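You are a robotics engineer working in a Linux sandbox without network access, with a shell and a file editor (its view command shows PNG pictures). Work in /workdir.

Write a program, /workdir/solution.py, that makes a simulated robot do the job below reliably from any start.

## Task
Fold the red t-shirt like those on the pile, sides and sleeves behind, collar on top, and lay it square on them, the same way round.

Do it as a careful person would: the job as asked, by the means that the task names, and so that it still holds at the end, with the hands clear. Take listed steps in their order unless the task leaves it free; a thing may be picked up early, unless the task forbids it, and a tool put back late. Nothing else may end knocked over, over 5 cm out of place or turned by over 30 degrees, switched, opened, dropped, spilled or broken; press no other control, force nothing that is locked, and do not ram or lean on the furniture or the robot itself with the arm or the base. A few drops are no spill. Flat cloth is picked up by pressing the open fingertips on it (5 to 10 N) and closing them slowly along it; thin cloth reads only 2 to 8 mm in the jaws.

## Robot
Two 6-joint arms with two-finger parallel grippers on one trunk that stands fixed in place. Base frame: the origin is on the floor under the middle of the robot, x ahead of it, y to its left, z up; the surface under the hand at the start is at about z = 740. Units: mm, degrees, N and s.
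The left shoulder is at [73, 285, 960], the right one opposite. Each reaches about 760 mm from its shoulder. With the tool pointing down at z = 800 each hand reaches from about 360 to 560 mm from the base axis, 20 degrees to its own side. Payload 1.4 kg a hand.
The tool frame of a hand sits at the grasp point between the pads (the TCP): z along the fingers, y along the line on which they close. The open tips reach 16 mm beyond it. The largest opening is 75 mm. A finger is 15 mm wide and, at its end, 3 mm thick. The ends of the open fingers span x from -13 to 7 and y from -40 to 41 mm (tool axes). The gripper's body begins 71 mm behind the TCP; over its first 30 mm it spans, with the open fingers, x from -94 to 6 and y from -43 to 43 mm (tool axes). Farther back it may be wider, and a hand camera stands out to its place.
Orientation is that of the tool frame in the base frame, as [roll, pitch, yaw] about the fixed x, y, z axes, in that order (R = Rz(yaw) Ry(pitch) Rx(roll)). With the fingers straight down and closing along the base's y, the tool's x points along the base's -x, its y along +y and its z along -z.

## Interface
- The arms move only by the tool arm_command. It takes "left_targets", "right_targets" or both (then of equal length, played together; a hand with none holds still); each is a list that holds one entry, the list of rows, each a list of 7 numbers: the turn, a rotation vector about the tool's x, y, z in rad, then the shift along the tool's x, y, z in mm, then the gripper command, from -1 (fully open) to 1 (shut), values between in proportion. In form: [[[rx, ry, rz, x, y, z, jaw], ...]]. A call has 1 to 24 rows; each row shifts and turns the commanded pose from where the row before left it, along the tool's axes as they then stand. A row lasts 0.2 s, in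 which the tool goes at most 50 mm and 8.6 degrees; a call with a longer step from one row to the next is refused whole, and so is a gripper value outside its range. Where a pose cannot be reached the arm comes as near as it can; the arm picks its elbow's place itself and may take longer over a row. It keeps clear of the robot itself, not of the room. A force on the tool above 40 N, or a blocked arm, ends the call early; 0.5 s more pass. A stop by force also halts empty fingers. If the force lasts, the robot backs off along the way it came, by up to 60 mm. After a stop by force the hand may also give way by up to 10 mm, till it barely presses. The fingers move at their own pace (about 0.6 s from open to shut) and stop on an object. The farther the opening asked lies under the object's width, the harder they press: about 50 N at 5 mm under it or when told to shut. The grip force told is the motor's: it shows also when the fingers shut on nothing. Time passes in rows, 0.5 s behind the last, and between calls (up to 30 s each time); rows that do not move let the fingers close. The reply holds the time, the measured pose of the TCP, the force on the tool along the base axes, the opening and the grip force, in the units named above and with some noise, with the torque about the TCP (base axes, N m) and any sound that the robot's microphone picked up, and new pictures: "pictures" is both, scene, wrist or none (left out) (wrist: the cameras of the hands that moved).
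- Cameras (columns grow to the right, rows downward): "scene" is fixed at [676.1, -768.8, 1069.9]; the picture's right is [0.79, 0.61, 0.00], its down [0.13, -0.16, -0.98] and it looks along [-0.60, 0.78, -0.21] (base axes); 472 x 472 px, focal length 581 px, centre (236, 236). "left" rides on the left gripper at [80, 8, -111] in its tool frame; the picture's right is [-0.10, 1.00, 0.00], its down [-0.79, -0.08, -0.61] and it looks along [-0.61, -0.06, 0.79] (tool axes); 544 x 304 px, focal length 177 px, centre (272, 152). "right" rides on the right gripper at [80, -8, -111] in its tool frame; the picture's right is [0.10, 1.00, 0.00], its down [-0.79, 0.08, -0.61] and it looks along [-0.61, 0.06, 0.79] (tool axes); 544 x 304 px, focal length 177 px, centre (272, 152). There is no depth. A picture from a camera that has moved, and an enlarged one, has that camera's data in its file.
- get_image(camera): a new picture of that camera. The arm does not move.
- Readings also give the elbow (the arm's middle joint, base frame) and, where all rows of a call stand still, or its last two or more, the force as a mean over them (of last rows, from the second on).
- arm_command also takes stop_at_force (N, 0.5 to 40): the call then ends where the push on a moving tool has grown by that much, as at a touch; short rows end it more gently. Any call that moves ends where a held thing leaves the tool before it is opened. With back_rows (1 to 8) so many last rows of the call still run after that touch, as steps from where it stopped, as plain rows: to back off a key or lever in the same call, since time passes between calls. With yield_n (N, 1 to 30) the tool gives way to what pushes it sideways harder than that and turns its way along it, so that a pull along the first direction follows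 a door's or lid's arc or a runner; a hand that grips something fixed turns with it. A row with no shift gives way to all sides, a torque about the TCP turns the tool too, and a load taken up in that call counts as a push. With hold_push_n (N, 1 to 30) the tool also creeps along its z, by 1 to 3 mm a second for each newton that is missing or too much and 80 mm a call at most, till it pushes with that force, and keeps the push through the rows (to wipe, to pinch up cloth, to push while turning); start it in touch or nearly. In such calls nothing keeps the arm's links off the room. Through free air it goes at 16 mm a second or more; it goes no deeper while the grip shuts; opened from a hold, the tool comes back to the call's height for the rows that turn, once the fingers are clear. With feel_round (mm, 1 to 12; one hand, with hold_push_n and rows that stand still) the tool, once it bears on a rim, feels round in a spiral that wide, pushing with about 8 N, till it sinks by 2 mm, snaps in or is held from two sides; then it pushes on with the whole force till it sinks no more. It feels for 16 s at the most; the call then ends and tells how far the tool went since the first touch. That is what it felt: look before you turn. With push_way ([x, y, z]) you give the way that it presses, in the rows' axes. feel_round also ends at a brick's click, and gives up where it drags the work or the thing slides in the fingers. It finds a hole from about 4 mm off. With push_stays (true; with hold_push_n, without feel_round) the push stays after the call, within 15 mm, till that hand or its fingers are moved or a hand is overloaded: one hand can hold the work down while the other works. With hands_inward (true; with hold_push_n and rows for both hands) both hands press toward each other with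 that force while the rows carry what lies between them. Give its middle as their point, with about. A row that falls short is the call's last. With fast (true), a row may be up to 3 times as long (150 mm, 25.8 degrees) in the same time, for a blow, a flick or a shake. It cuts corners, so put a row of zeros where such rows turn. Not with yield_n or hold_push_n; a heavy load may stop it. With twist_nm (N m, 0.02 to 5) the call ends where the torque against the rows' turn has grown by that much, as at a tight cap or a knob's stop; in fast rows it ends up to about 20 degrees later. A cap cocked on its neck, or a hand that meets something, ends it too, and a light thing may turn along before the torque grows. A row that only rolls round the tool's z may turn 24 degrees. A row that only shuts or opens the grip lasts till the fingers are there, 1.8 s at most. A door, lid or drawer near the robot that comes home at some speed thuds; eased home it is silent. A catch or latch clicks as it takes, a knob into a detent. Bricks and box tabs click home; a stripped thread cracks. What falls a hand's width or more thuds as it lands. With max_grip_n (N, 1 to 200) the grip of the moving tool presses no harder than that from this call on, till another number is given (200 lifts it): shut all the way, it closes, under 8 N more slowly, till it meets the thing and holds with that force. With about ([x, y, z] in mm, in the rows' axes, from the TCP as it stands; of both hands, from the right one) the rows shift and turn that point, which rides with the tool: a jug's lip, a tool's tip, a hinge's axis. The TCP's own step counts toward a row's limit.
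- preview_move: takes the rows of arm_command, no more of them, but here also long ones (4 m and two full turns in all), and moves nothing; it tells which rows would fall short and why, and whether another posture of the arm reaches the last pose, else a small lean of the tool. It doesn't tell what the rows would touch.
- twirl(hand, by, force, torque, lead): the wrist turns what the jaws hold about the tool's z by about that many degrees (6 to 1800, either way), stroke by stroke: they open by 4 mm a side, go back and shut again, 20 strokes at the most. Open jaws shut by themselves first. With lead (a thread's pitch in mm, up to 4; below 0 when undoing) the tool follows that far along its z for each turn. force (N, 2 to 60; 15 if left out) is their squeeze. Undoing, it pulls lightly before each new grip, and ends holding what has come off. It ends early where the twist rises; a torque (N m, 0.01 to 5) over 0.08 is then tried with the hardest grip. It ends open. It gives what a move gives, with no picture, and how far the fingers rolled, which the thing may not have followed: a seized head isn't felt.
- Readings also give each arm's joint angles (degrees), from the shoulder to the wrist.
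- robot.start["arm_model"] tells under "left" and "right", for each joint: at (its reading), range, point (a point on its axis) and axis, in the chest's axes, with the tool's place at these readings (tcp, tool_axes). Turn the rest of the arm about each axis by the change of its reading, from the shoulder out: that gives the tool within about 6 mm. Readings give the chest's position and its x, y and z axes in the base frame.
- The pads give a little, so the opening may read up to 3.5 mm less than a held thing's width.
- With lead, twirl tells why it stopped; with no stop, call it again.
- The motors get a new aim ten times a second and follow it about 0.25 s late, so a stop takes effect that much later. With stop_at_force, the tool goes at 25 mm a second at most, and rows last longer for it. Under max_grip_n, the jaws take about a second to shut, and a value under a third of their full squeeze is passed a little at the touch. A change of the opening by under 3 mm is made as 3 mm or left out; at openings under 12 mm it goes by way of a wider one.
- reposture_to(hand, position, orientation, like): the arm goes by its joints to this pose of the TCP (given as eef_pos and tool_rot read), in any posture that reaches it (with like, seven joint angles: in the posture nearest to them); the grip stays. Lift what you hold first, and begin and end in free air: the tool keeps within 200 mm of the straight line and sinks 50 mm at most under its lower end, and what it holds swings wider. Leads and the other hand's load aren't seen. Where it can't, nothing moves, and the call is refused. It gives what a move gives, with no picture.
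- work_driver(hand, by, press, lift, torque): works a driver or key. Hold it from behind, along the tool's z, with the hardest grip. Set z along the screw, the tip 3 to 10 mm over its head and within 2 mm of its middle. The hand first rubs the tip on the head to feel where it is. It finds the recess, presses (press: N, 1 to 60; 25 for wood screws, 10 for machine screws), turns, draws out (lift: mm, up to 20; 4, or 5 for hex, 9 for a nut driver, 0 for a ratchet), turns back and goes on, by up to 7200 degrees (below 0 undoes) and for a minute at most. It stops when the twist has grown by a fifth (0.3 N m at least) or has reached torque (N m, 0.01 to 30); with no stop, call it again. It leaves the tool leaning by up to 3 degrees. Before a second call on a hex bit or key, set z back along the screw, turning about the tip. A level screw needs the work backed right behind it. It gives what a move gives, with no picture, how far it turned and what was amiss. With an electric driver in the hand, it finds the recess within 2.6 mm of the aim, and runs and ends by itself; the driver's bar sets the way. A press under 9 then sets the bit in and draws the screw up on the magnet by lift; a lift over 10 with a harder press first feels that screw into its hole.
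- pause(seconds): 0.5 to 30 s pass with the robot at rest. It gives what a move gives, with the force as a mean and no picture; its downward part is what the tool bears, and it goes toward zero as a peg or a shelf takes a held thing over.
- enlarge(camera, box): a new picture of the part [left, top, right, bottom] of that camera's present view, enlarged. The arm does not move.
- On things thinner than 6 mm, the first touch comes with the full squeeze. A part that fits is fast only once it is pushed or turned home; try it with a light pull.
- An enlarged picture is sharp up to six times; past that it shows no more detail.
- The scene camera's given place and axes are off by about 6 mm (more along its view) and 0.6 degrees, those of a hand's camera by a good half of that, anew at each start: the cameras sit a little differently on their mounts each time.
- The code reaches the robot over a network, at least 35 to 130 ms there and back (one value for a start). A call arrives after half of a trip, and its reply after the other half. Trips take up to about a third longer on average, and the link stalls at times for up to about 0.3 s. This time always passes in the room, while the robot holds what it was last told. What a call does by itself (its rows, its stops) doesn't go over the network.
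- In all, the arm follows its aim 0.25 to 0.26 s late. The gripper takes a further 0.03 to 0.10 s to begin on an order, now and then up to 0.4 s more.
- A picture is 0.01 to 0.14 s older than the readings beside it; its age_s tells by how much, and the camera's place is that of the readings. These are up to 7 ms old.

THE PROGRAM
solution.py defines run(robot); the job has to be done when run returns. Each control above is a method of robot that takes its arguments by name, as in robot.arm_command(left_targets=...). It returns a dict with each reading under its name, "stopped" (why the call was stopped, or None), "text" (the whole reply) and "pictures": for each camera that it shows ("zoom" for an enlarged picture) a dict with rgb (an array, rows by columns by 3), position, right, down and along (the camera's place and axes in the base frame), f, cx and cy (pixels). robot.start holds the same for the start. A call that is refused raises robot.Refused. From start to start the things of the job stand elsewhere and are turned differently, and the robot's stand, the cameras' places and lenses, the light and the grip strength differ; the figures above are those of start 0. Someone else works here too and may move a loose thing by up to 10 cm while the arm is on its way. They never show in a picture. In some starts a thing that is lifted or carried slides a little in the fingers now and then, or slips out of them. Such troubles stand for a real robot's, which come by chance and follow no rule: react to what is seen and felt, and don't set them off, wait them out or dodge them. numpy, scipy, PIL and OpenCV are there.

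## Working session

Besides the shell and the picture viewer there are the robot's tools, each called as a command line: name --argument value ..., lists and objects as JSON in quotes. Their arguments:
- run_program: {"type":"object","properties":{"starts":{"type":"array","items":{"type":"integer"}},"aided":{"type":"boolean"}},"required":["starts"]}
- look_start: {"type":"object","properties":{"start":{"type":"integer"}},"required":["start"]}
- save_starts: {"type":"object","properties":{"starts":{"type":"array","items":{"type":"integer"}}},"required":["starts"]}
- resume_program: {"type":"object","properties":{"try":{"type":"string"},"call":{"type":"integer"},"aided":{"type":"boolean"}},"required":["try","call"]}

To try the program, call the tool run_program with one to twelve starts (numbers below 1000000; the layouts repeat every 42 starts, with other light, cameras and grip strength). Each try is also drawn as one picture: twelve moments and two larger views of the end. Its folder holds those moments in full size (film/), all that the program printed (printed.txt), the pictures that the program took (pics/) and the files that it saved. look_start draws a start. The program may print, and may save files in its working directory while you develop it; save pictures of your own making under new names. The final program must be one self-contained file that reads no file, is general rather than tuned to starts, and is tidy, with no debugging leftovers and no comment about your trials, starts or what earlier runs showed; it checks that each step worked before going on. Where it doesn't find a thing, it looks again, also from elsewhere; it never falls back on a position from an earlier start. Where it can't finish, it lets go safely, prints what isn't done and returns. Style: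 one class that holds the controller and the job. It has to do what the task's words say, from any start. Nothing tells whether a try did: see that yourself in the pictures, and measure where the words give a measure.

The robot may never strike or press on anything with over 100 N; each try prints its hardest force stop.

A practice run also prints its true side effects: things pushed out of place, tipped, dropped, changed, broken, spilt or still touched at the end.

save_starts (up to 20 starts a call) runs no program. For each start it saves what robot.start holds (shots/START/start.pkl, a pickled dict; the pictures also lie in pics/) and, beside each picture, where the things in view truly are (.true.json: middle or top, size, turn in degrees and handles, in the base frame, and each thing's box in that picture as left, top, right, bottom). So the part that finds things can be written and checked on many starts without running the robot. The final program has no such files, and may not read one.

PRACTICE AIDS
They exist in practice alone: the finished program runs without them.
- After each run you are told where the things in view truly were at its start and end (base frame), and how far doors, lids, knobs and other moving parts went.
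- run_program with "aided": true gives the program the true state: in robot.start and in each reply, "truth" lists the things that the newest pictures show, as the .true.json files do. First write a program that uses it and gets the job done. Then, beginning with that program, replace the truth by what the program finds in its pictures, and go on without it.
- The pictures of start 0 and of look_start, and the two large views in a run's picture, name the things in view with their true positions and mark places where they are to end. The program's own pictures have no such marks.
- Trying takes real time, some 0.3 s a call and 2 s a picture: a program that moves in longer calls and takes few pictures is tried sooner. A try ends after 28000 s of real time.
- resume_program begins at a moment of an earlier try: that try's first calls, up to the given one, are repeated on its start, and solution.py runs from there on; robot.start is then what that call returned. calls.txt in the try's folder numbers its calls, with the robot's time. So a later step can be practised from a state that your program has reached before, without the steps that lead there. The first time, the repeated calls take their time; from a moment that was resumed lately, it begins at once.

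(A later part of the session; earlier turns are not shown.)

View /workdir/view/m.jpg

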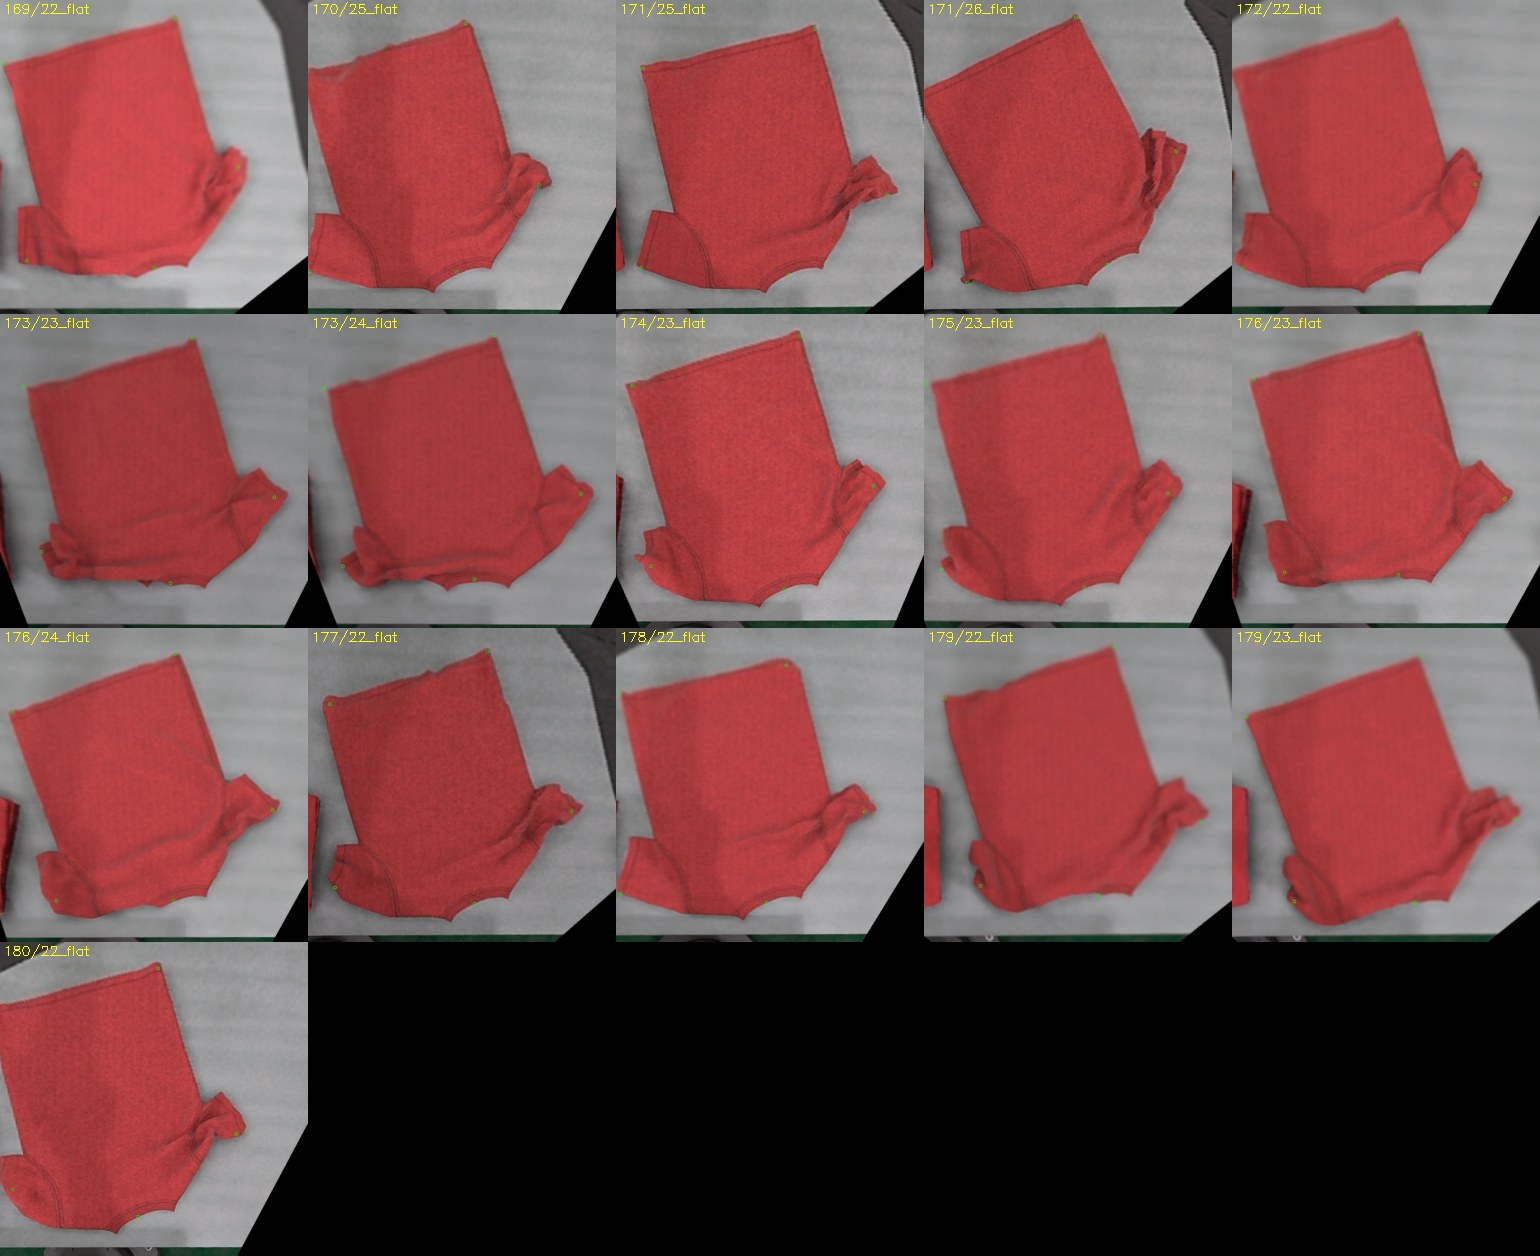

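```bash
cd /workdir; wc -l dev/core.py dev/lab.py dev/exp23.py; sed -n 1,420p dev/core.py
```

```text
 1027 dev/core.py
   70 dev/lab.py
   40 dev/exp23.py
 1137 total
"""Fold the red t-shirt from the basket and lay it on the pile of folded ones."""
from collections import namedtuple
from contextlib import suppress
from itertools import product

import cv2
import numpy as np
from scipy.ndimage import map_coordinates
from scipy.optimize import least_squares, minimize
from scipy.spatial.transform import Rotation, Slerp

UP = np.array([0.0, 0.0, 1.0])
SIDE = {"left": 1.0, "right": -1.0}

# The arm: links (mm), the bend built into the forearm and the joints' ranges (degrees).
UPPER_ARM, FOREARM, WRIST, HAND, BEND = 264.0, 252.3, 74.0, np.array([44.0, 0.0, 166.4]), 13.76
LOW = np.array([-148.0, -88, 2, -88, 2, -118])
HIGH = np.array([173.0, 118, 175, 88, 178, 118])
FINGER = 16.0
WIDEST = 75.0
REST = np.array([-15.0, 0, 105, 70, 90, 0])
# Postures that show the table in front of the robot from many sides.
SURVEY = {
    "left": [[-21, -6, 123, 79, 43, 99], [45, 22, 55, 74, 84, 107], [34, -3, 89, 51, 66, 86],
             [36, 6, 125, 2, 59, -91], [25, 39, 61, 72, 92, -32], [77, 11, 114, 76, 134, -100]],
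    "right": [[-39, -3, 138, 67, 45, 101], [-30, -5, 136, 27, 41, 108], [20, 11, 123, 11, 53, 105],
              [44, 37, 49, 71, 85, 99], [55, 34, 73, 79, 131, -2], [20, -23, 149, 10, 50, -102]],
}
# Spread of an arm's errors: joint zeros, camera shift, camera turn, shift of the whole arm.
ERROR_SPREAD = np.repeat([0.6, 2.5, 3.5, 0.35, 4.0], 3)

# The table and what stands on it. Charts of it have 1 mm pixels, columns along x, rows along y.
TABLE, PILE_TOP, RIM = 740.0, 779.0, 820.0
CHART_ORIGIN, CHART_SIZE = np.array([100.0, -1060.0]), (700, 1340)
BASKET_HALF, PILE_HALF = np.array([148.0, 113.0]), np.array([114.5, 94.5])
# The flat shirt, measured from the middle of its neck: u toward the hem, v to the left.
TOP_EDGE = ([0, 25, 51, 132, 238], [0, -3, -13, 33, 92])
LENGTH, BODY_HALF = 410.0, 154.0
# The strip that is left once the sides are folded in: its half width, and where the hands take it.
STRIP_HALF, GRIP_ACROSS, GRIP_FROM, GRIP_TO = 94.0, 68.0, 8.0, 60.0
DROP = LENGTH + 7 - GRIP_TO

Place = namedtuple("Place", "middle angle")
BASKET_ZONE = Place(np.array([420.0, -310.0, RIM]), 0.0)
ASIDE = Place(np.array([325.0, -840.0, RIM]), -65.0)
HANG = np.array([465.0, -200.0, 1380.0])
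View = namedtuple("View", "rgb eye axes focal centre free")


class Setback(Exception):
    """A step did not work out."""


class FaceUp(Setback):
    """The shirt has come to lie on its back."""


def vec(*values):
    return np.array(values, float)


def unit(v):
    return np.asarray(v, float) / max(np.linalg.norm(v), 1e-9)


def turn(axis, degrees):
    return Rotation.from_rotvec(unit(axis) * np.radians(degrees)).as_matrix()


def heading(degrees):
    a = np.radians(degrees)
    return np.stack([np.cos(a), np.sin(a), 0 * a], -1)


def angle_of(v):
    return np.degrees(np.arctan2(v[1], v[0]))


def level(point, z):
    return vec(point[0], point[1], z)


def tool(yaw, lean):
    """Tool axes with the fingers down, leaning toward the heading yaw and closing across it."""
    return turn(UP, yaw) @ turn([0, 1, 0], 180 - lean)


def foot(hand):
    return vec(60, 300 * SIDE[hand], 960)


def bearing(hand, point):
    return angle_of(point - foot(hand))


def forward(hand, q):
    """Place and axes of the tool for one set of joint angles or for an array of sets."""
    q, s = np.asarray(q, float), -SIDE[hand]
    out, pitch = heading(s * q[..., 0]), q[..., 1:4].sum(-1)
    place = foot(hand) + 20 * out
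    for length, slope in ((UPPER_ARM, q[..., 1]), (FOREARM, q[..., 1] + q[..., 2] - BEND), (WRIST, pitch)):
        slope = np.radians(slope)[..., None]
        place = place + length * (out * np.sin(slope) + UP * np.cos(slope))
    arm = Rotation.from_euler("ZY", np.stack([s * q[..., 0], pitch], -1), degrees=True)
    wrist = Rotation.from_euler("XZ", np.stack([s * (q[..., 4] - 90), s * q[..., 5]], -1), degrees=True)
    axes = (arm * wrist).as_matrix()
    return place + axes @ HAND, axes


def inverse(hand, place, axes):
    """Joint angles for a tool pose; out of reach, the arm is stretched toward it."""
    s, w = -SIDE[hand], place - axes @ HAND - foot(hand)
    yaw = angle_of(w)
    out = heading(yaw)
    pitch = (np.degrees(np.arctan2(axes[:, 2] @ out, axes[2, 2])) + 60) % 360 - 60
    m = tool(yaw, 180 - pitch).T @ axes
    u, v = w @ out - 20 - WRIST * np.sin(np.radians(pitch)), w[2] - WRIST * np.cos(np.radians(pitch))
    elbow = np.arccos(np.clip((u * u + v * v - UPPER_ARM ** 2 - FOREARM ** 2) / (2 * UPPER_ARM * FOREARM), -1, 1))
    lift = np.degrees(np.arctan2(u, v) - np.arctan2(FOREARM * np.sin(elbow), UPPER_ARM + FOREARM * np.cos(elbow)))
    elbow = np.degrees(elbow) + BEND
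    return vec(s * yaw, lift, elbow, pitch - lift - elbow, 90 + s * np.degrees(np.arctan2(-m[1, 2], m[2, 2])),
               s * np.degrees(np.arctan2(-m[0, 1], m[0, 0])))


def comfortable(q, height):
    """Whether no joint is near its limit, nor the elbow stretched; only the table is worth a long reach."""
    return min((q - LOW).min(), (HIGH - q).min()) >= 3 and q[2] - BEND >= np.interp(height, [800, 1000], [15, 36])


def rows_along(tracks, openings, step, gently):
    """The rows that take the hands along these tracks of joint readings, in time with each other."""
    poses = {hand: forward(hand, track) for hand, track in tracks.items()}
    poses = {hand: (p, Rotation.from_matrix(a)) for hand, (p, a) in poses.items()}
    cost = np.max([np.maximum(np.linalg.norm(np.diff(p, axis=0), axis=1) / step,
                              np.degrees((r[:-1].inv() * r[1:]).magnitude()) / 8) for p, r in poses.values()], 0)
    clock = np.r_[0, np.cumsum(cost + 1e-6)]
    share = np.linspace(0, 1, int(np.ceil(clock[-1] * (1.6 if gently else 1))) + 1)
    ticks = clock[-1] * ((1 - np.cos(np.pi * share)) / 2 if gently else share)
    rows = {}
    for hand, (p, r) in poses.items():
        p, r = np.array([np.interp(ticks, clock, c) for c in p.T]).T, Slerp(clock, r)(ticks)
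        rows[hand] = np.c_[(r[:-1].inv() * r[1:]).as_rotvec(), r[:-1].inv().apply(np.diff(p, axis=0)),
                           np.full(len(ticks) - 1, 1 - 2 * openings[hand] / WIDEST)].tolist()
    return rows


def drift(hand, error):
    """Shift of an arm with these errors; its readings agree with the room in front of its foot."""
    q = vec(20, 15, 115, 50, 90, 20)
    return error[12:] + forward(hand, q)[0] - forward(hand, q + error[:6])[0]


def corrected(view, hand, q, error):
    """The view with the camera where it truly is on an arm with these errors."""
    (p0, a0), (p1, a1) = forward(hand, q), forward(hand, q + error[:6])
    mount = Rotation.from_rotvec(np.radians(error[9:12])).as_matrix()
    return view._replace(eye=p1 + drift(hand, error) + a1 @ (a0.T @ (view.eye - p0) + error[6:9]),
                         axes=view.axes @ a0 @ mount.T @ a1.T)


def project(view, points):
    d = (points - view.eye) @ view.axes.T
    return view.centre + view.focal * d[..., :2] / np.maximum(d[..., 2:], 1e-3)


def rays(view, pixels):
    d = (np.asarray(pixels, float) - view.centre) / view.focal
    return np.concatenate([d, np.ones_like(d[..., :1])], -1) @ view.axes


def finger_clearance(u, v, opening=0.0):
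    """How far a direction (in pixels from a hand camera's centre) lies clear of the gripper."""
    return np.minimum(70 - v, np.maximum(-34 - v, 0.85 * (abs(u) - 0.65 * (v + 34 + opening))))


def chart(view, z):
    """The picture spread out on the level z, and where it shows that level."""
    x, y = np.meshgrid(*(o + np.arange(n, dtype=np.float32) for o, n in zip(CHART_ORIGIN, CHART_SIZE)))
    uv = project(view, np.stack([x, y, np.full_like(x, z)], -1)).astype(np.float32) - 0.5
    uv = np.clip(uv, -9, 9999)
    return cv2.remap(view.rgb, uv, None, cv2.INTER_LINEAR), cv2.remap(view.free, uv, None, cv2.INTER_NEAREST) > 0


def white_balance(rgb):
    """Gains that take the colour cast out of a camera's picture of the grey table."""
    light = rgb.min(2)
    grey = np.median(rgb[light >= np.percentile(light, 60)], 0)
    return grey.min() / grey


def redness(rgb):
    r, g, b = np.moveaxis(rgb.astype(np.float32), -1, 0)
    return (r - g - 2 * np.maximum(g - b, 0)) / (r + g + 20)


def is_red(rgb):
    return redness(rgb) > 0.2


def outlines(mask, least):
    """Outlines of the patches of a mask that cover at least so many pixels, the largest first."""
    found = cv2.findContours(mask.astype(np.uint8), cv2.RETR_EXTERNAL, cv2.CHAIN_APPROX_NONE)[0]
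    return sorted((c[:, 0] for c in found if cv2.contourArea(c) >= least), key=cv2.contourArea, reverse=True)


def filled(outline, shape):
    return cv2.drawContours(np.zeros(shape[:2], np.uint8), [outline], 0, 1, -1) > 0


def disc(size):
    return cv2.getStructuringElement(cv2.MORPH_ELLIPSE, (size, size))


def closed(mask, size):
    return cv2.morphologyEx(mask.astype(np.uint8), cv2.MORPH_CLOSE, disc(size)) > 0


def middle_of(mask):
    return np.argwhere(mask).mean(0)[::-1] + CHART_ORIGIN


def whiteness(rgb, patch):
    """How white the largest light spot inside a red patch is, from 0 to 1."""
    white = np.clip(1.15 - redness(rgb) / 0.3, 0, 1) * cv2.erode(patch.astype(np.uint8), disc(7))
    spots = outlines(white > 0.5, 0)
    return white * cv2.dilate(filled(spots[0], rgb.shape).astype(np.uint8), disc(15)) if spots else 0 * white


def printed_patch(rgb):
    """The red patch of a chart that encloses the most print, and that print."""
    patches = [filled(o, rgb.shape) for o in outlines(closed(is_red(rgb), 31), 15000)]
    prints = [whiteness(rgb, patch) for patch in patches]
    best = max(zip(patches, prints), key=lambda pair: (pair[1] > 0.5).sum(), default=None)
    return best if best and (best[1] > 0.5).sum() > 2000 else None


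def match_print(pattern, white):
    """The affine map that lays the pattern on the print in a chart, or None."""
    warp = np.float32(np.c_[np.eye(2), middle_of(white > 0.5) - CHART_ORIGIN - (len(pattern) - 1) / 2])
    try:
        for blur in (4, 2):
            score, warp = cv2.findTransformECC(cv2.GaussianBlur(pattern, (0, 0), blur),
                                               cv2.GaussianBlur(white, (0, 0), blur), warp, cv2.MOTION_AFFINE)
    except cv2.error:
        return None
    return warp if score > 0.88 else None


def fit_rim(views, near):
    """Place of the basket whose rim, a thin light line, is best seen around a point, or None."""
    total, count = 0.0, 1e-3
    for view in views:
        rgb, seen = chart(view, RIM)
        light = cv2.GaussianBlur(rgb.min(2).astype(np.float32), (0, 0), 1.2)
        light = np.log(np.maximum(light, 0.5 * np.percentile(light[seen], 80)))
        ridge = cv2.morphologyEx(light, cv2.MORPH_TOPHAT, np.ones((13, 13), np.uint8))
        total, count = total + np.minimum(ridge, 0.15) * (seen & ~is_red(rgb)), count + seen
    ridge = np.float32(total / count)
    along = np.linspace(-0.85, 0.85, 12)
    rim = np.concatenate([np.c_[along, s + 0 * along][:, ::k] for s in (-1, 1) for k in (-1, 1)]) * BASKET_HALF

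    def support(image, poses):
        u, v = heading(poses[:, 2:])[..., :2], heading(poses[:, 2:] + 90)[..., :2]
        points = poses[:, None, :2] + rim[:, :1] * u + rim[:, 1:] * v - CHART_ORIGIN
        values = map_coordinates(image, [points[..., 1], points[..., 0]], order=1)
        return np.sqrt(values.reshape(len(poses), 4, -1).mean(2) + 1e-3).mean(1) ** 2

    steps = np.arange(-120, 121, 5.0)
    poses = np.stack(np.meshgrid(near.middle[0] + steps, near.middle[1] + steps, near.angle + np.arange(-45, 46, 3)), -1).reshape(-1, 3)
    best = poses[np.argmax(support(cv2.GaussianBlur(ridge, (0, 0), 3), poses))]
    fit = minimize(lambda x: -support(ridge, x[None])[0], best, method="Nelder-Mead",
                   options={"initial_simplex": best + np.r_[np.zeros((1, 3)), np.diag([3, 3, 1.5])]})
    return Place(level(fit.x, RIM), fit.x[2]) if -fit.fun > 0.05 else None


def lowest_ray(view, near=None):
    """The steepest ray to the hanging shirt: near the vertical through a ray, or else under its lowest broad lobe.

    Of two lobes that hang about equally low, the one on the right is the hem's and the other a sleeve.
    """
    found = [outline for outline in outlines(is_red(view.rgb), 1000) if rays(view, outline)[:, 2].max() > 0]
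    if not found:
        return None

    def directions(mask):
        d = rays(view, np.argwhere(mask)[:, ::-1] + 0.5)
        return d / np.linalg.norm(d, axis=1, keepdims=True)

    shirt, width = filled(found[0], view.rgb.shape), 0.05
    if near is None:
        depth = cv2.distanceTransform(np.uint8(shirt), cv2.DIST_L2, 5)
        broad, right = directions(depth >= min(12, depth.max())), heading(angle_of(HANG - view.eye) - 90)
        near, width = broad[np.argmin(broad[:, 2] - np.interp(broad @ right, [0.03, 0.11], [0, 0.07]))], 0.07
    shirt = directions(shirt)
    shirt = shirt[abs(shirt @ unit(np.cross(near, UP))) < width]
    return unit(shirt[shirt[:, 2] < shirt[:, 2].min() + 0.01].mean(0)) if len(shirt) else None


def spot(place, u, v, z):
    """The point u along a place's heading and v to the left of it, at the height z."""
    return level(place.middle + u * heading(place.angle) + v * heading(place.angle + 90), z)


def sample(image, place, u, v):
    """A chart's values at points given along and across a place's heading."""
    along, across = heading(place.angle), heading(place.angle + 90)
    x, y = (place.middle[i] - CHART_ORIGIN[i] + u * along[i] + v * across[i] for i in (0, 1))
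    return map_coordinates(np.float32(image), np.broadcast_arrays(y, x), order=1)


def shirt_patch(view, pile):
    """The patch of the chart that the shirt covers beside the pile, and whether its print shows."""
    rgb, seen = chart(view, TABLE + 4)
    corners = np.array([spot(pile, i * (PILE_HALF[0] + 4), j * (PILE_HALF[1] + 4), pile.middle[2] + 6)
                        for i in (-1, 1) for j in (-1, 1)])
    cast = view.eye + (corners - view.eye) * (view.eye[2] - TABLE - 4) / (view.eye[2] - corners[0, 2])
    hidden = filled(cv2.convexHull(np.int32(np.r_[corners, cast][:, :2] - CHART_ORIGIN)), rgb.shape)
    red = cv2.morphologyEx(np.uint8(is_red(rgb) & seen & ~hidden), cv2.MORPH_OPEN, disc(5))
    found = outlines(red, 8000)
    if not found:
        return None, False
    patch = filled(found[0], rgb.shape)
    return patch, (whiteness(rgb, patch) > 0.5).sum() > 1000


def top_edge(right, left):
    """Points of the shirt's top edge, so far to the right and left, with the way into the cloth."""
    v = np.r_[np.arange(-right, left + 1, 8.0), np.arange(-56, 57, 8.0)]
    return np.c_[np.interp(abs(v), *TOP_EDGE), v, 1.1 + 0 * v, 0 * v]


def body_outline():
    """Points round the flat shirt without its sleeves, with the way into the cloth."""
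    seams = [(u, side * BODY_HALF, 0, -side) for u in np.arange(210.0, 380, 12) for side in (-1, 1)]
    return np.r_[top_edge(125, 125), seams, [(LENGTH + 8, v, -1, 0) for v in np.arange(-120.0, 121, 20)]]


def fit_edge(patch, edge, near, reach=70.0, swing=24):
    """Place of the neck, heading for the hem, at which these edge points fit the patch best, and the misfit."""
    inside = np.uint8(patch)
    distance = cv2.distanceTransform(1 - inside, cv2.DIST_L2, 5) - cv2.distanceTransform(inside, cv2.DIST_L2, 5)

    def misfit(poses):
        along, across = heading(poses[:, 2:])[..., :2], heading(poses[:, 2:] + 90)[..., :2]
        total = 0
        for depth in (-6, 0, 6):
            u, v = (edge[:, :2] + depth * edge[:, 2:]).T[..., None]
            points = poses[:, None, :2] - CHART_ORIGIN + u * along + v * across
            total += np.log1p(((map_coordinates(distance, points.T[::-1], order=1, mode="nearest") + depth) / 3) ** 2)
        return total.mean(0) / 3

    border = outlines(patch, 0)[0][::3] + CHART_ORIGIN
    border = np.r_[border[np.linalg.norm(border - near.middle[:2], axis=1) < reach], [near.middle[:2]]]
    poses = np.array([(x, y, near.angle + a) for x, y in border for a in range(-swing, swing + 1, 3)])
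    best = poses[np.argmin(misfit(poses))]
    fit = minimize(lambda x: misfit(x[None])[0], best, method="Nelder-Mead",
                   options={"initial_simplex": best + np.r_[np.zeros((1, 3)), np.diag([2, 2, 2])]})
    return Place(level(fit.x, TABLE), fit.x[2]), fit.fun


def sleeve_spot(patch, neck, side):
    """Where to pinch the sleeve on this side, so far along and out from the neck; None if it is not spread out."""
    u, v = np.arange(20.0, 250), np.arange(BODY_HALF - 20, 280)
    covered = sample(patch, neck, u[:, None], side * v) > 0.5
    wide = np.flatnonzero(covered.sum(0) > 28)
    if not len(wide) or v[wide[-1]] < BODY_HALF + 25:
        return None
    out = min(wide[-1] - 24, 194 - int(v[0]))
    return u[covered[:, out + 10:out + 20].any(1)].mean(), v[out]


def side_edges(patch, neck, u):
    """How far the shirt reaches to the right and to the left of its middle line, so far from the neck."""
    v = np.arange(-300.0, 301)
    covered = sample(patch, neck, np.asarray(u, float)[:, None], v) > 0.5
    return -np.where(covered, v, 0).min(1), np.where(covered, v, 0).max(1)


def crossing(eyes, directions):
    """The point nearest to all rays."""
    across = [np.eye(3) - np.outer(d, d) for d in directions]
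    return np.linalg.lstsq(sum(across), sum(a @ e for a, e in zip(across, eyes)), rcond=None)[0]


def area(middle, half_x, half_y, z):
    return region(Place(middle, 0), (-half_x, half_x), (-half_y, half_y), z)


def region(place, along, across, z):
    """A grid of points over a rectangle that is given along and across a place's heading."""
    return np.array([spot(place, u, v, z) for u in np.linspace(*along, 5) for v in np.linspace(*across, 7)])


class ShirtFolder:
    """Drives both arms in the room's true frame and does the job with them."""

    def __init__(self, robot):
        self.robot = robot
        self.state = dict(robot.start)
        self.error = {hand: np.zeros(15) for hand in SIDE}
        self.jaw = {hand: min(self.state[hand + "_opening"], WIDEST) for hand in SIDE}
        self.mount, self.gains, self.grips = {}, {}, {}
        self.pile = None
        for hand in SIDE:
            picture, (place, axes) = robot.start["pictures"][hand], self.read_pose(hand)
            self.mount[hand] = (axes.T @ (picture["position"] - place),
                                np.array([picture[k] for k in ("right", "down", "along")]) @ axes)
            self.gains[hand] = white_balance(picture["rgb"])

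    # ---- Moving ----

    def call(self, name, **arguments):
        reply = getattr(self.robot, name)(**arguments)
        self.state.update(reply)
        return reply

    def read_pose(self, hand):
        axes = Rotation.from_euler("xyz", self.state[hand + "_tool_rot"], degrees=True).as_matrix()
        return vec(*self.state[hand + "_eef_pos"]), axes
```

```bash
cd /workdir; sed -n 420,760p dev/core.py
```

```text
    def joints(self, hand):
        return inverse(hand, *self.read_pose(hand))

    def pose(self, hand, q=None):
        """True place and axes of the fingertips, now or at these joint readings."""
        place, axes = forward(hand, (self.joints(hand) if q is None else q) + self.error[hand][:6])
        return place + drift(hand, self.error[hand]) + FINGER * axes[..., 2], axes

    def solve(self, hand, tip, axes):
        """Joint readings that put the fingertips there, leaning the tool as far as the reach asks."""
        tip, hinge = tip - drift(hand, self.error[hand]), heading(bearing(hand, tip) - 90)
        for height, lean in product((tip[2], TABLE), sorted(range(-60, 91), key=abs)):
            leant = turn(hinge, lean) @ axes
            for _ in range(4):
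                q = inverse(hand, tip - FINGER * leant[:, 2], leant) - self.error[hand][:6]
                if abs(q[5]) < HIGH[5] - 4:
                    break
                leant = leant @ turn(UP, SIDE[hand] * (q[5] - np.sign(q[5]) * (HIGH[5] - 6)))
            if comfortable(q, height):
                return q
        raise Setback(f"the {hand} hand cannot reach {tip.round()}")

    def send(self, rows, **options):
        for i in range(0, max(map(len, rows.values())), 24):
            reply = self.call("arm_command", **{h + "_targets": [r[i:i + 24]] for h, r in rows.items()}, **options)
            if reply["stopped"]:
                raise Setback(reply["stopped"].split(";")[0])

    def follow(self, tracks, step=44.0, gently=False):
        """Go through finely spaced joint readings, taking them up again where the hands stop short."""
        for _ in range(3):
            self.send(rows_along(tracks, self.jaw, step, gently))
            gaps = np.max([np.linalg.norm(forward(h, t)[0] - self.read_pose(h)[0], axis=1) for h, t in tracks.items()], 0)
            if gaps[-1] < 30:
                return
            tracks = {hand: [self.joints(hand), *track[np.argmin(gaps):]] for hand, track in tracks.items()}
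        raise Setback("a hand falls short of its aim")

    def swing(self, postures, **pace):
        """Go to joint readings by turning the joints evenly."""
        self.follow({hand: np.linspace(self.joints(hand), q, 40) for hand, q in postures.items()}, **pace)

    def travel(self, ways, step=44.0, gently=False):
        """Take the fingertips along straight lines through poses, as many for each hand."""
        tracks = {}
        for hand, way in ways.items():
            tracks[hand] = [self.joints(hand)]
            for (p0, a0), (p1, a1) in zip([self.pose(hand)] + way, way):
                spin = Rotation.from_matrix(a0.T @ a1).as_rotvec()
                for t in np.linspace(0, 1, 13)[1:]:
                    axes = a0 @ Rotation.from_rotvec(t * spin).as_matrix()
                    tracks[hand].append(self.solve(hand, p0 + t * (p1 - p0), axes))
        self.follow(tracks, step, gently)

    def settle(self, goals, within=3.5):
        """Take up what the soft joints have left short of these poses."""
        for _ in range(2):
            short = {h: [g] for h, g in goals.items() if np.linalg.norm(self.pose(h)[0] - g[0]) > within}
            if short:
                self.travel(short)

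    def jaws(self, openings, rows=1, **options):
        """Bring the jaws to these openings over so many rows while the tools stand still."""
        steps = {hand: np.linspace(self.jaw[hand], opening, rows + 1)[1:] for hand, opening in openings.items()}
        self.jaw.update(openings)
        self.send({h: [[0.0] * 6 + [1 - 2 * float(o) / WIDEST] for o in s] for h, s in steps.items()}, **options)

    def holds(self, hand):
        return self.jaw[hand] == 0 and self.state[hand + "_opening"] > 0.8

    def check_hold(self, *hands):
        if not all(map(self.holds, hands)):
            raise Setback("the shirt slipped from the fingers")

    # ---- Seeing ----

    def snap(self, hand, points=None):
        """A view from a hand's camera, enlarged to the points if any are given."""
        picture = self.call("get_image", camera=hand)["pictures"][hand]
        view = self.as_view(hand, picture)
        if points is not None:
            uv = project(view, points)
            box = np.r_[np.maximum(uv.min(0) - 12, 0), np.minimum(uv.max(0) + 12, view.rgb.shape[1::-1])]
            view = self.as_view(hand, self.call("enlarge", camera=hand, box=[int(b) for b in box])["pictures"]["zoom"])
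        return view

    def as_view(self, hand, picture):
        view = View(np.uint8(picture["rgb"] * self.gains[hand]), vec(*picture["position"]),
                    np.array([picture[k] for k in ("right", "down", "along")]), picture["f"],
                    vec(picture["cx"], picture["cy"]), None)
        pixels = np.stack(np.meshgrid(*map(np.arange, view.rgb.shape[1::-1])), -1)
        d = rays(view, pixels) @ self.read_pose(hand)[1] @ self.mount[hand][1].T
        free = finger_clearance(*np.moveaxis(177 * d[..., :2] / d[..., 2:], -1, 0), self.jaw[hand]) > 0
        return corrected(view._replace(free=free.astype(np.uint8)), hand, self.joints(hand), self.error[hand])

    def viewpoint(self, hand, points, lowest=930.0):
        """Joint readings from which the camera sees level points large, squarely and clear of the fingers."""
        offset, camera = self.mount[hand]
        low, high = np.maximum(LOW + 6, [-95, -35, 35, -90, 35, -120]), np.minimum(HIGH - 6, [75, 120, 180, 90, 145, 120])

        def merit(q):
            tip, axes = self.pose(hand, q)
            eye = tip + axes @ (offset - FINGER * UP)
            d = points - eye[:, None]
            seen = d @ axes @ camera.T
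            u, v = np.moveaxis(177 * seen[..., :2] / np.maximum(seen[..., 2:], 1), -1, 0)
            margin = np.minimum(np.minimum(250 - abs(u), v + 150), finger_clearance(u, v)).min(1)
            distance = np.linalg.norm(d, axis=2)
            facing = np.maximum(-d[..., 2] / distance, 1e-6)
            return ((np.log(facing / distance ** 2) + 2 * facing).mean(1) + 0.1 * np.minimum(margin - 6, 0)
                    - 0.05 * np.maximum(lowest - np.minimum(tip[:, 2], eye[:, 2] - 20), 0)
                    - 0.05 * np.maximum(160 - np.minimum(tip[:, 0], eye[:, 0]), 0) - 0.002 * abs(q - REST).max(1))

        random = np.random.default_rng(0)
        q = random.uniform(low, high, (4000, 6))
        for spread in (15, 10, 6, 4, 2, 1):
            q = q[np.argsort(-merit(q))[:30]]
            q = np.clip(np.r_[q, np.repeat(q, 30, 0) + random.normal(0, spread, (900, 6))], low, high)
        return q[np.argmax(merit(q))]

    def aim(self, hand, points):
        self.jaw[hand] = 0.0
        self.swing({hand: self.viewpoint(hand, points)})
        self.call("pause", seconds=1.0)

    def look(self, hand, points):
        self.aim(hand, points)
        return self.snap(hand, points)

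    def rest(self, *hands):
        self.swing({hand: REST for hand in hands})

    def calibrate(self):
        """Find both arms' errors from the print on the pile as it shows from many postures; gives its place."""
        self.jaw = {hand: 0.0 for hand in SIDE}
        self.rest(*SIDE)
        for aside in (0, 6, -6):
            shots = []
            for hand in SIDE:
                for posture in SURVEY[hand]:
                    self.swing({hand: posture + vec(aside, 0, 0, 0, 0, 0)})
                    self.call("pause", seconds=0.5)
                    view = self.snap(hand)
                    found = printed_patch(chart(view, PILE_TOP)[0])
                    if found:
                        shots.append((hand, self.joints(hand), view, found[1]))
                self.rest(hand)
            mark = self.fit_errors(shots)
            if mark is not None:
                return mark
        raise Setback("the print on the pile is not to be made out")

    def fit_errors(self, shots):
        """Set the arms' errors so that all views of the print agree; gives its place, or None if they don't."""
        marks = 40.0 * np.array([(0, 0), (1, 0), (-1, 0), (0, 1), (0, -1)])
        seen = []
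        for *_, white in sorted(shots, key=lambda shot: -shot[2].axes[2, 2] ** 2):
            pattern = cv2.getRectSubPix(white, (161, 161), tuple(middle_of(white > 0.5) - CHART_ORIGIN))
            warps = [(shot, match_print(pattern, shot[3])) for shot in shots]
            seen = max(seen, [(hand, q, view, np.c_[marks + 80, np.ones(5)] @ warp.T + CHART_ORIGIN)
                              for (hand, q, view, _), warp in warps if warp is not None], key=len)
            if len(seen) == len(shots):
                break
        if min(sum(shot[0] == hand for shot in seen) for hand in SIDE) < 4:
            return None

        def misfit(x):
            points = x[30:33] + np.c_[marks @ (np.eye(2) + x[33:].reshape(2, 2)), np.zeros(5)]
            error = dict(zip(SIDE, x[:30].reshape(2, 15)))
            pixels = [project(corrected(view, hand, q, error[hand]), points)
                      - project(view, np.c_[spots, np.full(5, PILE_TOP)]) for hand, q, view, spots in seen]
            return np.r_[np.ravel(pixels) / 0.7, x[:30] / np.tile(ERROR_SPREAD, 2), (x[32] - PILE_TOP) / 3]

        fit = least_squares(misfit, np.r_[np.zeros(30), seen[0][3][0], PILE_TOP, np.zeros(4)], x_scale="jac")
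        if np.std(fit.fun[:-31]) > 1.5:
            return None
        self.error = dict(zip(SIDE, fit.x[:30].reshape(2, 15)))
        return fit.x[30:33]

    # ---- The pile and the basket ----

    def find_pile(self, near):
        """Place of the pile's top; its angle points to the collar."""
        for half in (150, 230):
            found = printed_patch(chart(self.look("left", area(near, half, half, PILE_TOP)), PILE_TOP)[0])
            if found:
                middle, size, angle = cv2.minAreaRect(outlines(found[0], 0)[0])
                near, angle = level(middle + CHART_ORIGIN, PILE_TOP), (angle + 45) % 90 - 45
                if abs(min(size) - 185) < 15 and abs(max(size) - 223) < 15:
                    return Place(near + 4 * heading(angle), angle)
        raise Setback("the pile is not to be seen")

    def find_basket(self, *places):
        """Place of the basket, looked for from several sides round each of these places."""
        for near in places:
            views = []
            for shift in (0, -90, 90):
                self.aim("right", area(near.middle + vec(0, shift, 0), 150, 130, RIM - 30))
                views.append(self.snap("right"))
                basket = fit_rim(views, near)
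                if basket:
                    return basket
        raise Setback("the basket is not to be seen")

    def move_basket(self, basket, goal):
        """Slide the basket to the goal, again if it does not stand there; gives its place."""
        for _ in range(4):
            basket = self.find_basket(*((goal, basket) if self.slide_basket(basket, goal) else (basket, goal)))
            if np.linalg.norm(basket.middle - goal.middle) < 28 and abs(basket.angle - goal.angle) < 12:
                return basket
        raise Setback("the basket does not go where it should")

    def slide_basket(self, basket, goal):
        """Take the basket by its left wall and slide it round the right arm's foot; tells whether it was held."""
        def grip_at(place):
            return level(place.middle + BASKET_HALF[1] * heading(place.angle + 90), RIM - 28), tool(place.angle, 30)

        base = level(foot("right"), RIM)
        ends = np.array([(np.linalg.norm(p.middle - base), bearing("right", p.middle), p.angle) for p in (basket, goal)])
        way = [grip_at(Place(base + r * heading(a), angle)) for r, a, angle in np.linspace(*ends, 7)[1:]]
        tip, axes = grip_at(basket)
        self.jaw["right"] = 44.0
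        self.swing({"right": self.solve("right", tip + 120 * UP, axes)})
        self.travel({"right": [(tip + 45 * UP, axes)]})
        self.settle({"right": (tip + 45 * UP, axes)})
        self.travel({"right": [(tip, axes)]}, 25)
        self.jaws({"right": 0.0})
        held = self.holds("right")
        if held:
            self.travel({"right": way})
        self.jaws({"right": 30.0})
        tip, axes = self.pose("right")
        self.travel({"right": [(tip + 50 * UP, axes), (tip - 50 * axes[:, 2] + 100 * UP, axes)]})
        return held

    # ---- Handling cloth ----

    def upright(self, hand, tip, lean=0.0, roll=0.0):
        """The reachable pose at tip whose tool leans nearest to so much away from the arm's foot."""
        return tip, self.pose(hand, self.solve(hand, tip, tool(bearing(hand, tip), lean) @ turn(UP, roll)))[1]

    def squarely(self, hand, tip, yaw, lean=0):
        """The pose at tip with level fingertips that close across yaw, leaning no more than the reach asks."""
        for axes in (tool(yaw, more) for more in range(lean, 46)):
            pressed = tip - drift(hand, self.error[hand]) - 22 * UP - (FINGER - 4) * axes[:, 2]
            if comfortable(inverse(hand, pressed, axes) - self.error[hand][:6], TABLE):
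                return tip, axes
        raise Setback(f"the {hand} hand cannot pinch at {tip.round()}")

    def pinch(self, spots, opening, push, hover):
        """Press the open fingertips on cloth at these poses and shut them; tells whether all hold some."""
        self.jaw.update({hand: opening for hand in spots})
        self.swing({hand: self.solve(hand, tip + hover * UP, axes) for hand, (tip, axes) in spots.items()})
        near = {hand: (tip + 12 * UP, axes) for hand, (tip, axes) in spots.items()}
        self.travel({hand: [pose] for hand, pose in near.items()})
        self.settle(near)
        ways = {hand: self.press(hand, push, np.interp(range(12), [4, 10], [opening, 0])) for hand in spots}
        self.travel({hand: [(self.pose(hand)[0] - 22 * way + 12 * UP, self.pose(hand)[1])] for hand, way in ways.items()})
        return all(map(self.holds, spots))

    def press(self, hand, push, openings, shift=np.zeros(3)):
        """Go through these openings with the fingertips pressed on the table; gives the way of the push.

        The soft wrist would skid if the push were not aimed back at the arm.
        """
        tip, axes = self.pose(hand)
        way = unit(-UP - (1.2 + 0.4 * axes[2, 2]) * level(axes[:, 2], 0) - 0.1 * heading(bearing(hand, tip)))
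        steps = np.diff(openings, prepend=openings[0])[:, None] / np.ptp(openings) * (shift @ axes)
        rows = np.c_[0 * steps, steps, 1 - 2 * openings / WIDEST].tolist()
        self.jaw[hand] = openings[-1]
        for rows in (rows, [[0.0] * 6 + rows[-1][6:]] * 3):
            if not self.call("arm_command", hold_push_n=float(-push * way[2]), push_way=(way @ axes).tolist(),
                             **{hand + "_targets": [rows]})["stopped"]:
                break
        return way

    def pinch_firmly(self, spots, inward, opening=46.0, hover=60.0):
        """Pinch; where that catches nothing, try again a little farther into the cloth."""
        for again in range(3):
            if self.pinch({hand: (tip + 6 * again * inward, axes) for hand, (tip, axes) in spots.items()},
                          opening + 6 * again, 6.5 + 1.5 * again, hover):
                return
            self.let_go({hand: np.zeros(3) for hand in spots}, 44.0)
        raise Setback("the fingers catch no cloth")

    def let_go(self, shifts, opening=32.0, rise=6.0):
        """Open the jaws, draw them off the cloth by these shifts and lift them."""
        self.jaws({hand: opening for hand in shifts})
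        poses = {hand: self.pose(hand) for hand in shifts}
        self.travel({hand: [(tip + shifts[hand] + rise * UP, axes), (tip + 1.2 * shifts[hand] + 70 * UP, axes)]
                     for hand, (tip, axes) in poses.items()}, 25)

    def set_down(self):
        """Lay down what the hands still hold, well beside the pile, and take them away."""
        holding = [hand for hand in SIDE if self.holds(hand)]
        for hand in SIDE:
            tip, axes = self.pose(hand)
            if holding[-1:] == [hand]:
                free = vec(380, -340 + 60 * SIDE[hand], 1180)
                self.travel({hand: [(level(tip, max(tip[2], 1180)), axes), self.upright(hand, free, 45),
                                    self.upright(hand, level(free, TABLE + 50))]})
            self.jaws({hand: 44.0})
            tip, axes = self.pose(hand)
            self.travel({hand: [(level(tip - 40 * axes[:, 2], max(tip[2], 960)), axes)]})
            self.rest(hand)

    # ---- From the basket to the table ----

    def take_from_basket(self, basket):
        """Pinch the sleeve at the near end of the heap and lift it; tells whether the shirt was in the basket."""
        view = self.look("right", area(basket.middle - 50 * heading(basket.angle), 90, 90, TABLE + 10))
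        along = heading(basket.angle)
        heaps = [o + CHART_ORIGIN for o in outlines(is_red(chart(view, TABLE + 8)[0]), 4000)]
        heaps = [o for o in heaps if np.linalg.norm(o.mean(0) - basket.middle[:2]) < 170]
        if not heaps:
            return False
        tip = spot(Place(level(heaps[0][np.argmin(heaps[0] @ along[:2])], 0), basket.angle), 17, -8, TABLE + 6)
        axes = self.pose("right", self.solve("right", tip + 10 * UP, tool(basket.angle, 0)))[1]
        self.watch_post()
        self.pinch_firmly({"right": (tip, axes)}, along, 45.0, 130.0)
        base, toward = level(foot("right"), 0), bearing("right", tip)
        way = [self.upright("right", base + r * heading(toward + a) + z * UP, lean)
               for r, a, z, lean in ((550, 8, 1200, 65), (500, 18, 1350, 90))]
        self.travel({"right": [(level(tip, 940), axes)] + way})
        return True

    def take_from_table(self, toward):
        """Pinch the corner of the shirt that lies farthest toward this heading and lift it."""
        border = outlines(self.survey(self.place_for_shirt(262, 20, 268), (-30, 420), (-230, 230))[0], 0)[0] + CHART_ORIGIN
        corner = border[np.argmax(border @ heading(toward)[:2])]
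        inward = unit(level(border[np.linalg.norm(border - corner, axis=1) < 50].mean(0) - corner, 0))
        tip = level(corner, TABLE + 6) + 26 * inward
        self.pinch_firmly({"right": self.squarely("right", tip, bearing("right", tip))}, inward, 40.0)
        self.travel({"right": [self.upright("right", level(tip, 1000), 30), self.upright("right", vec(480, -330, 1320), 85)]})
        self.watch_post()

    def watch_post(self, height=1053.0, lean=55.0):
        """Turn the left camera to where the hanging shirt ends."""
        toward = bearing("left", HANG)
        self.jaw["left"] = 56.0
```

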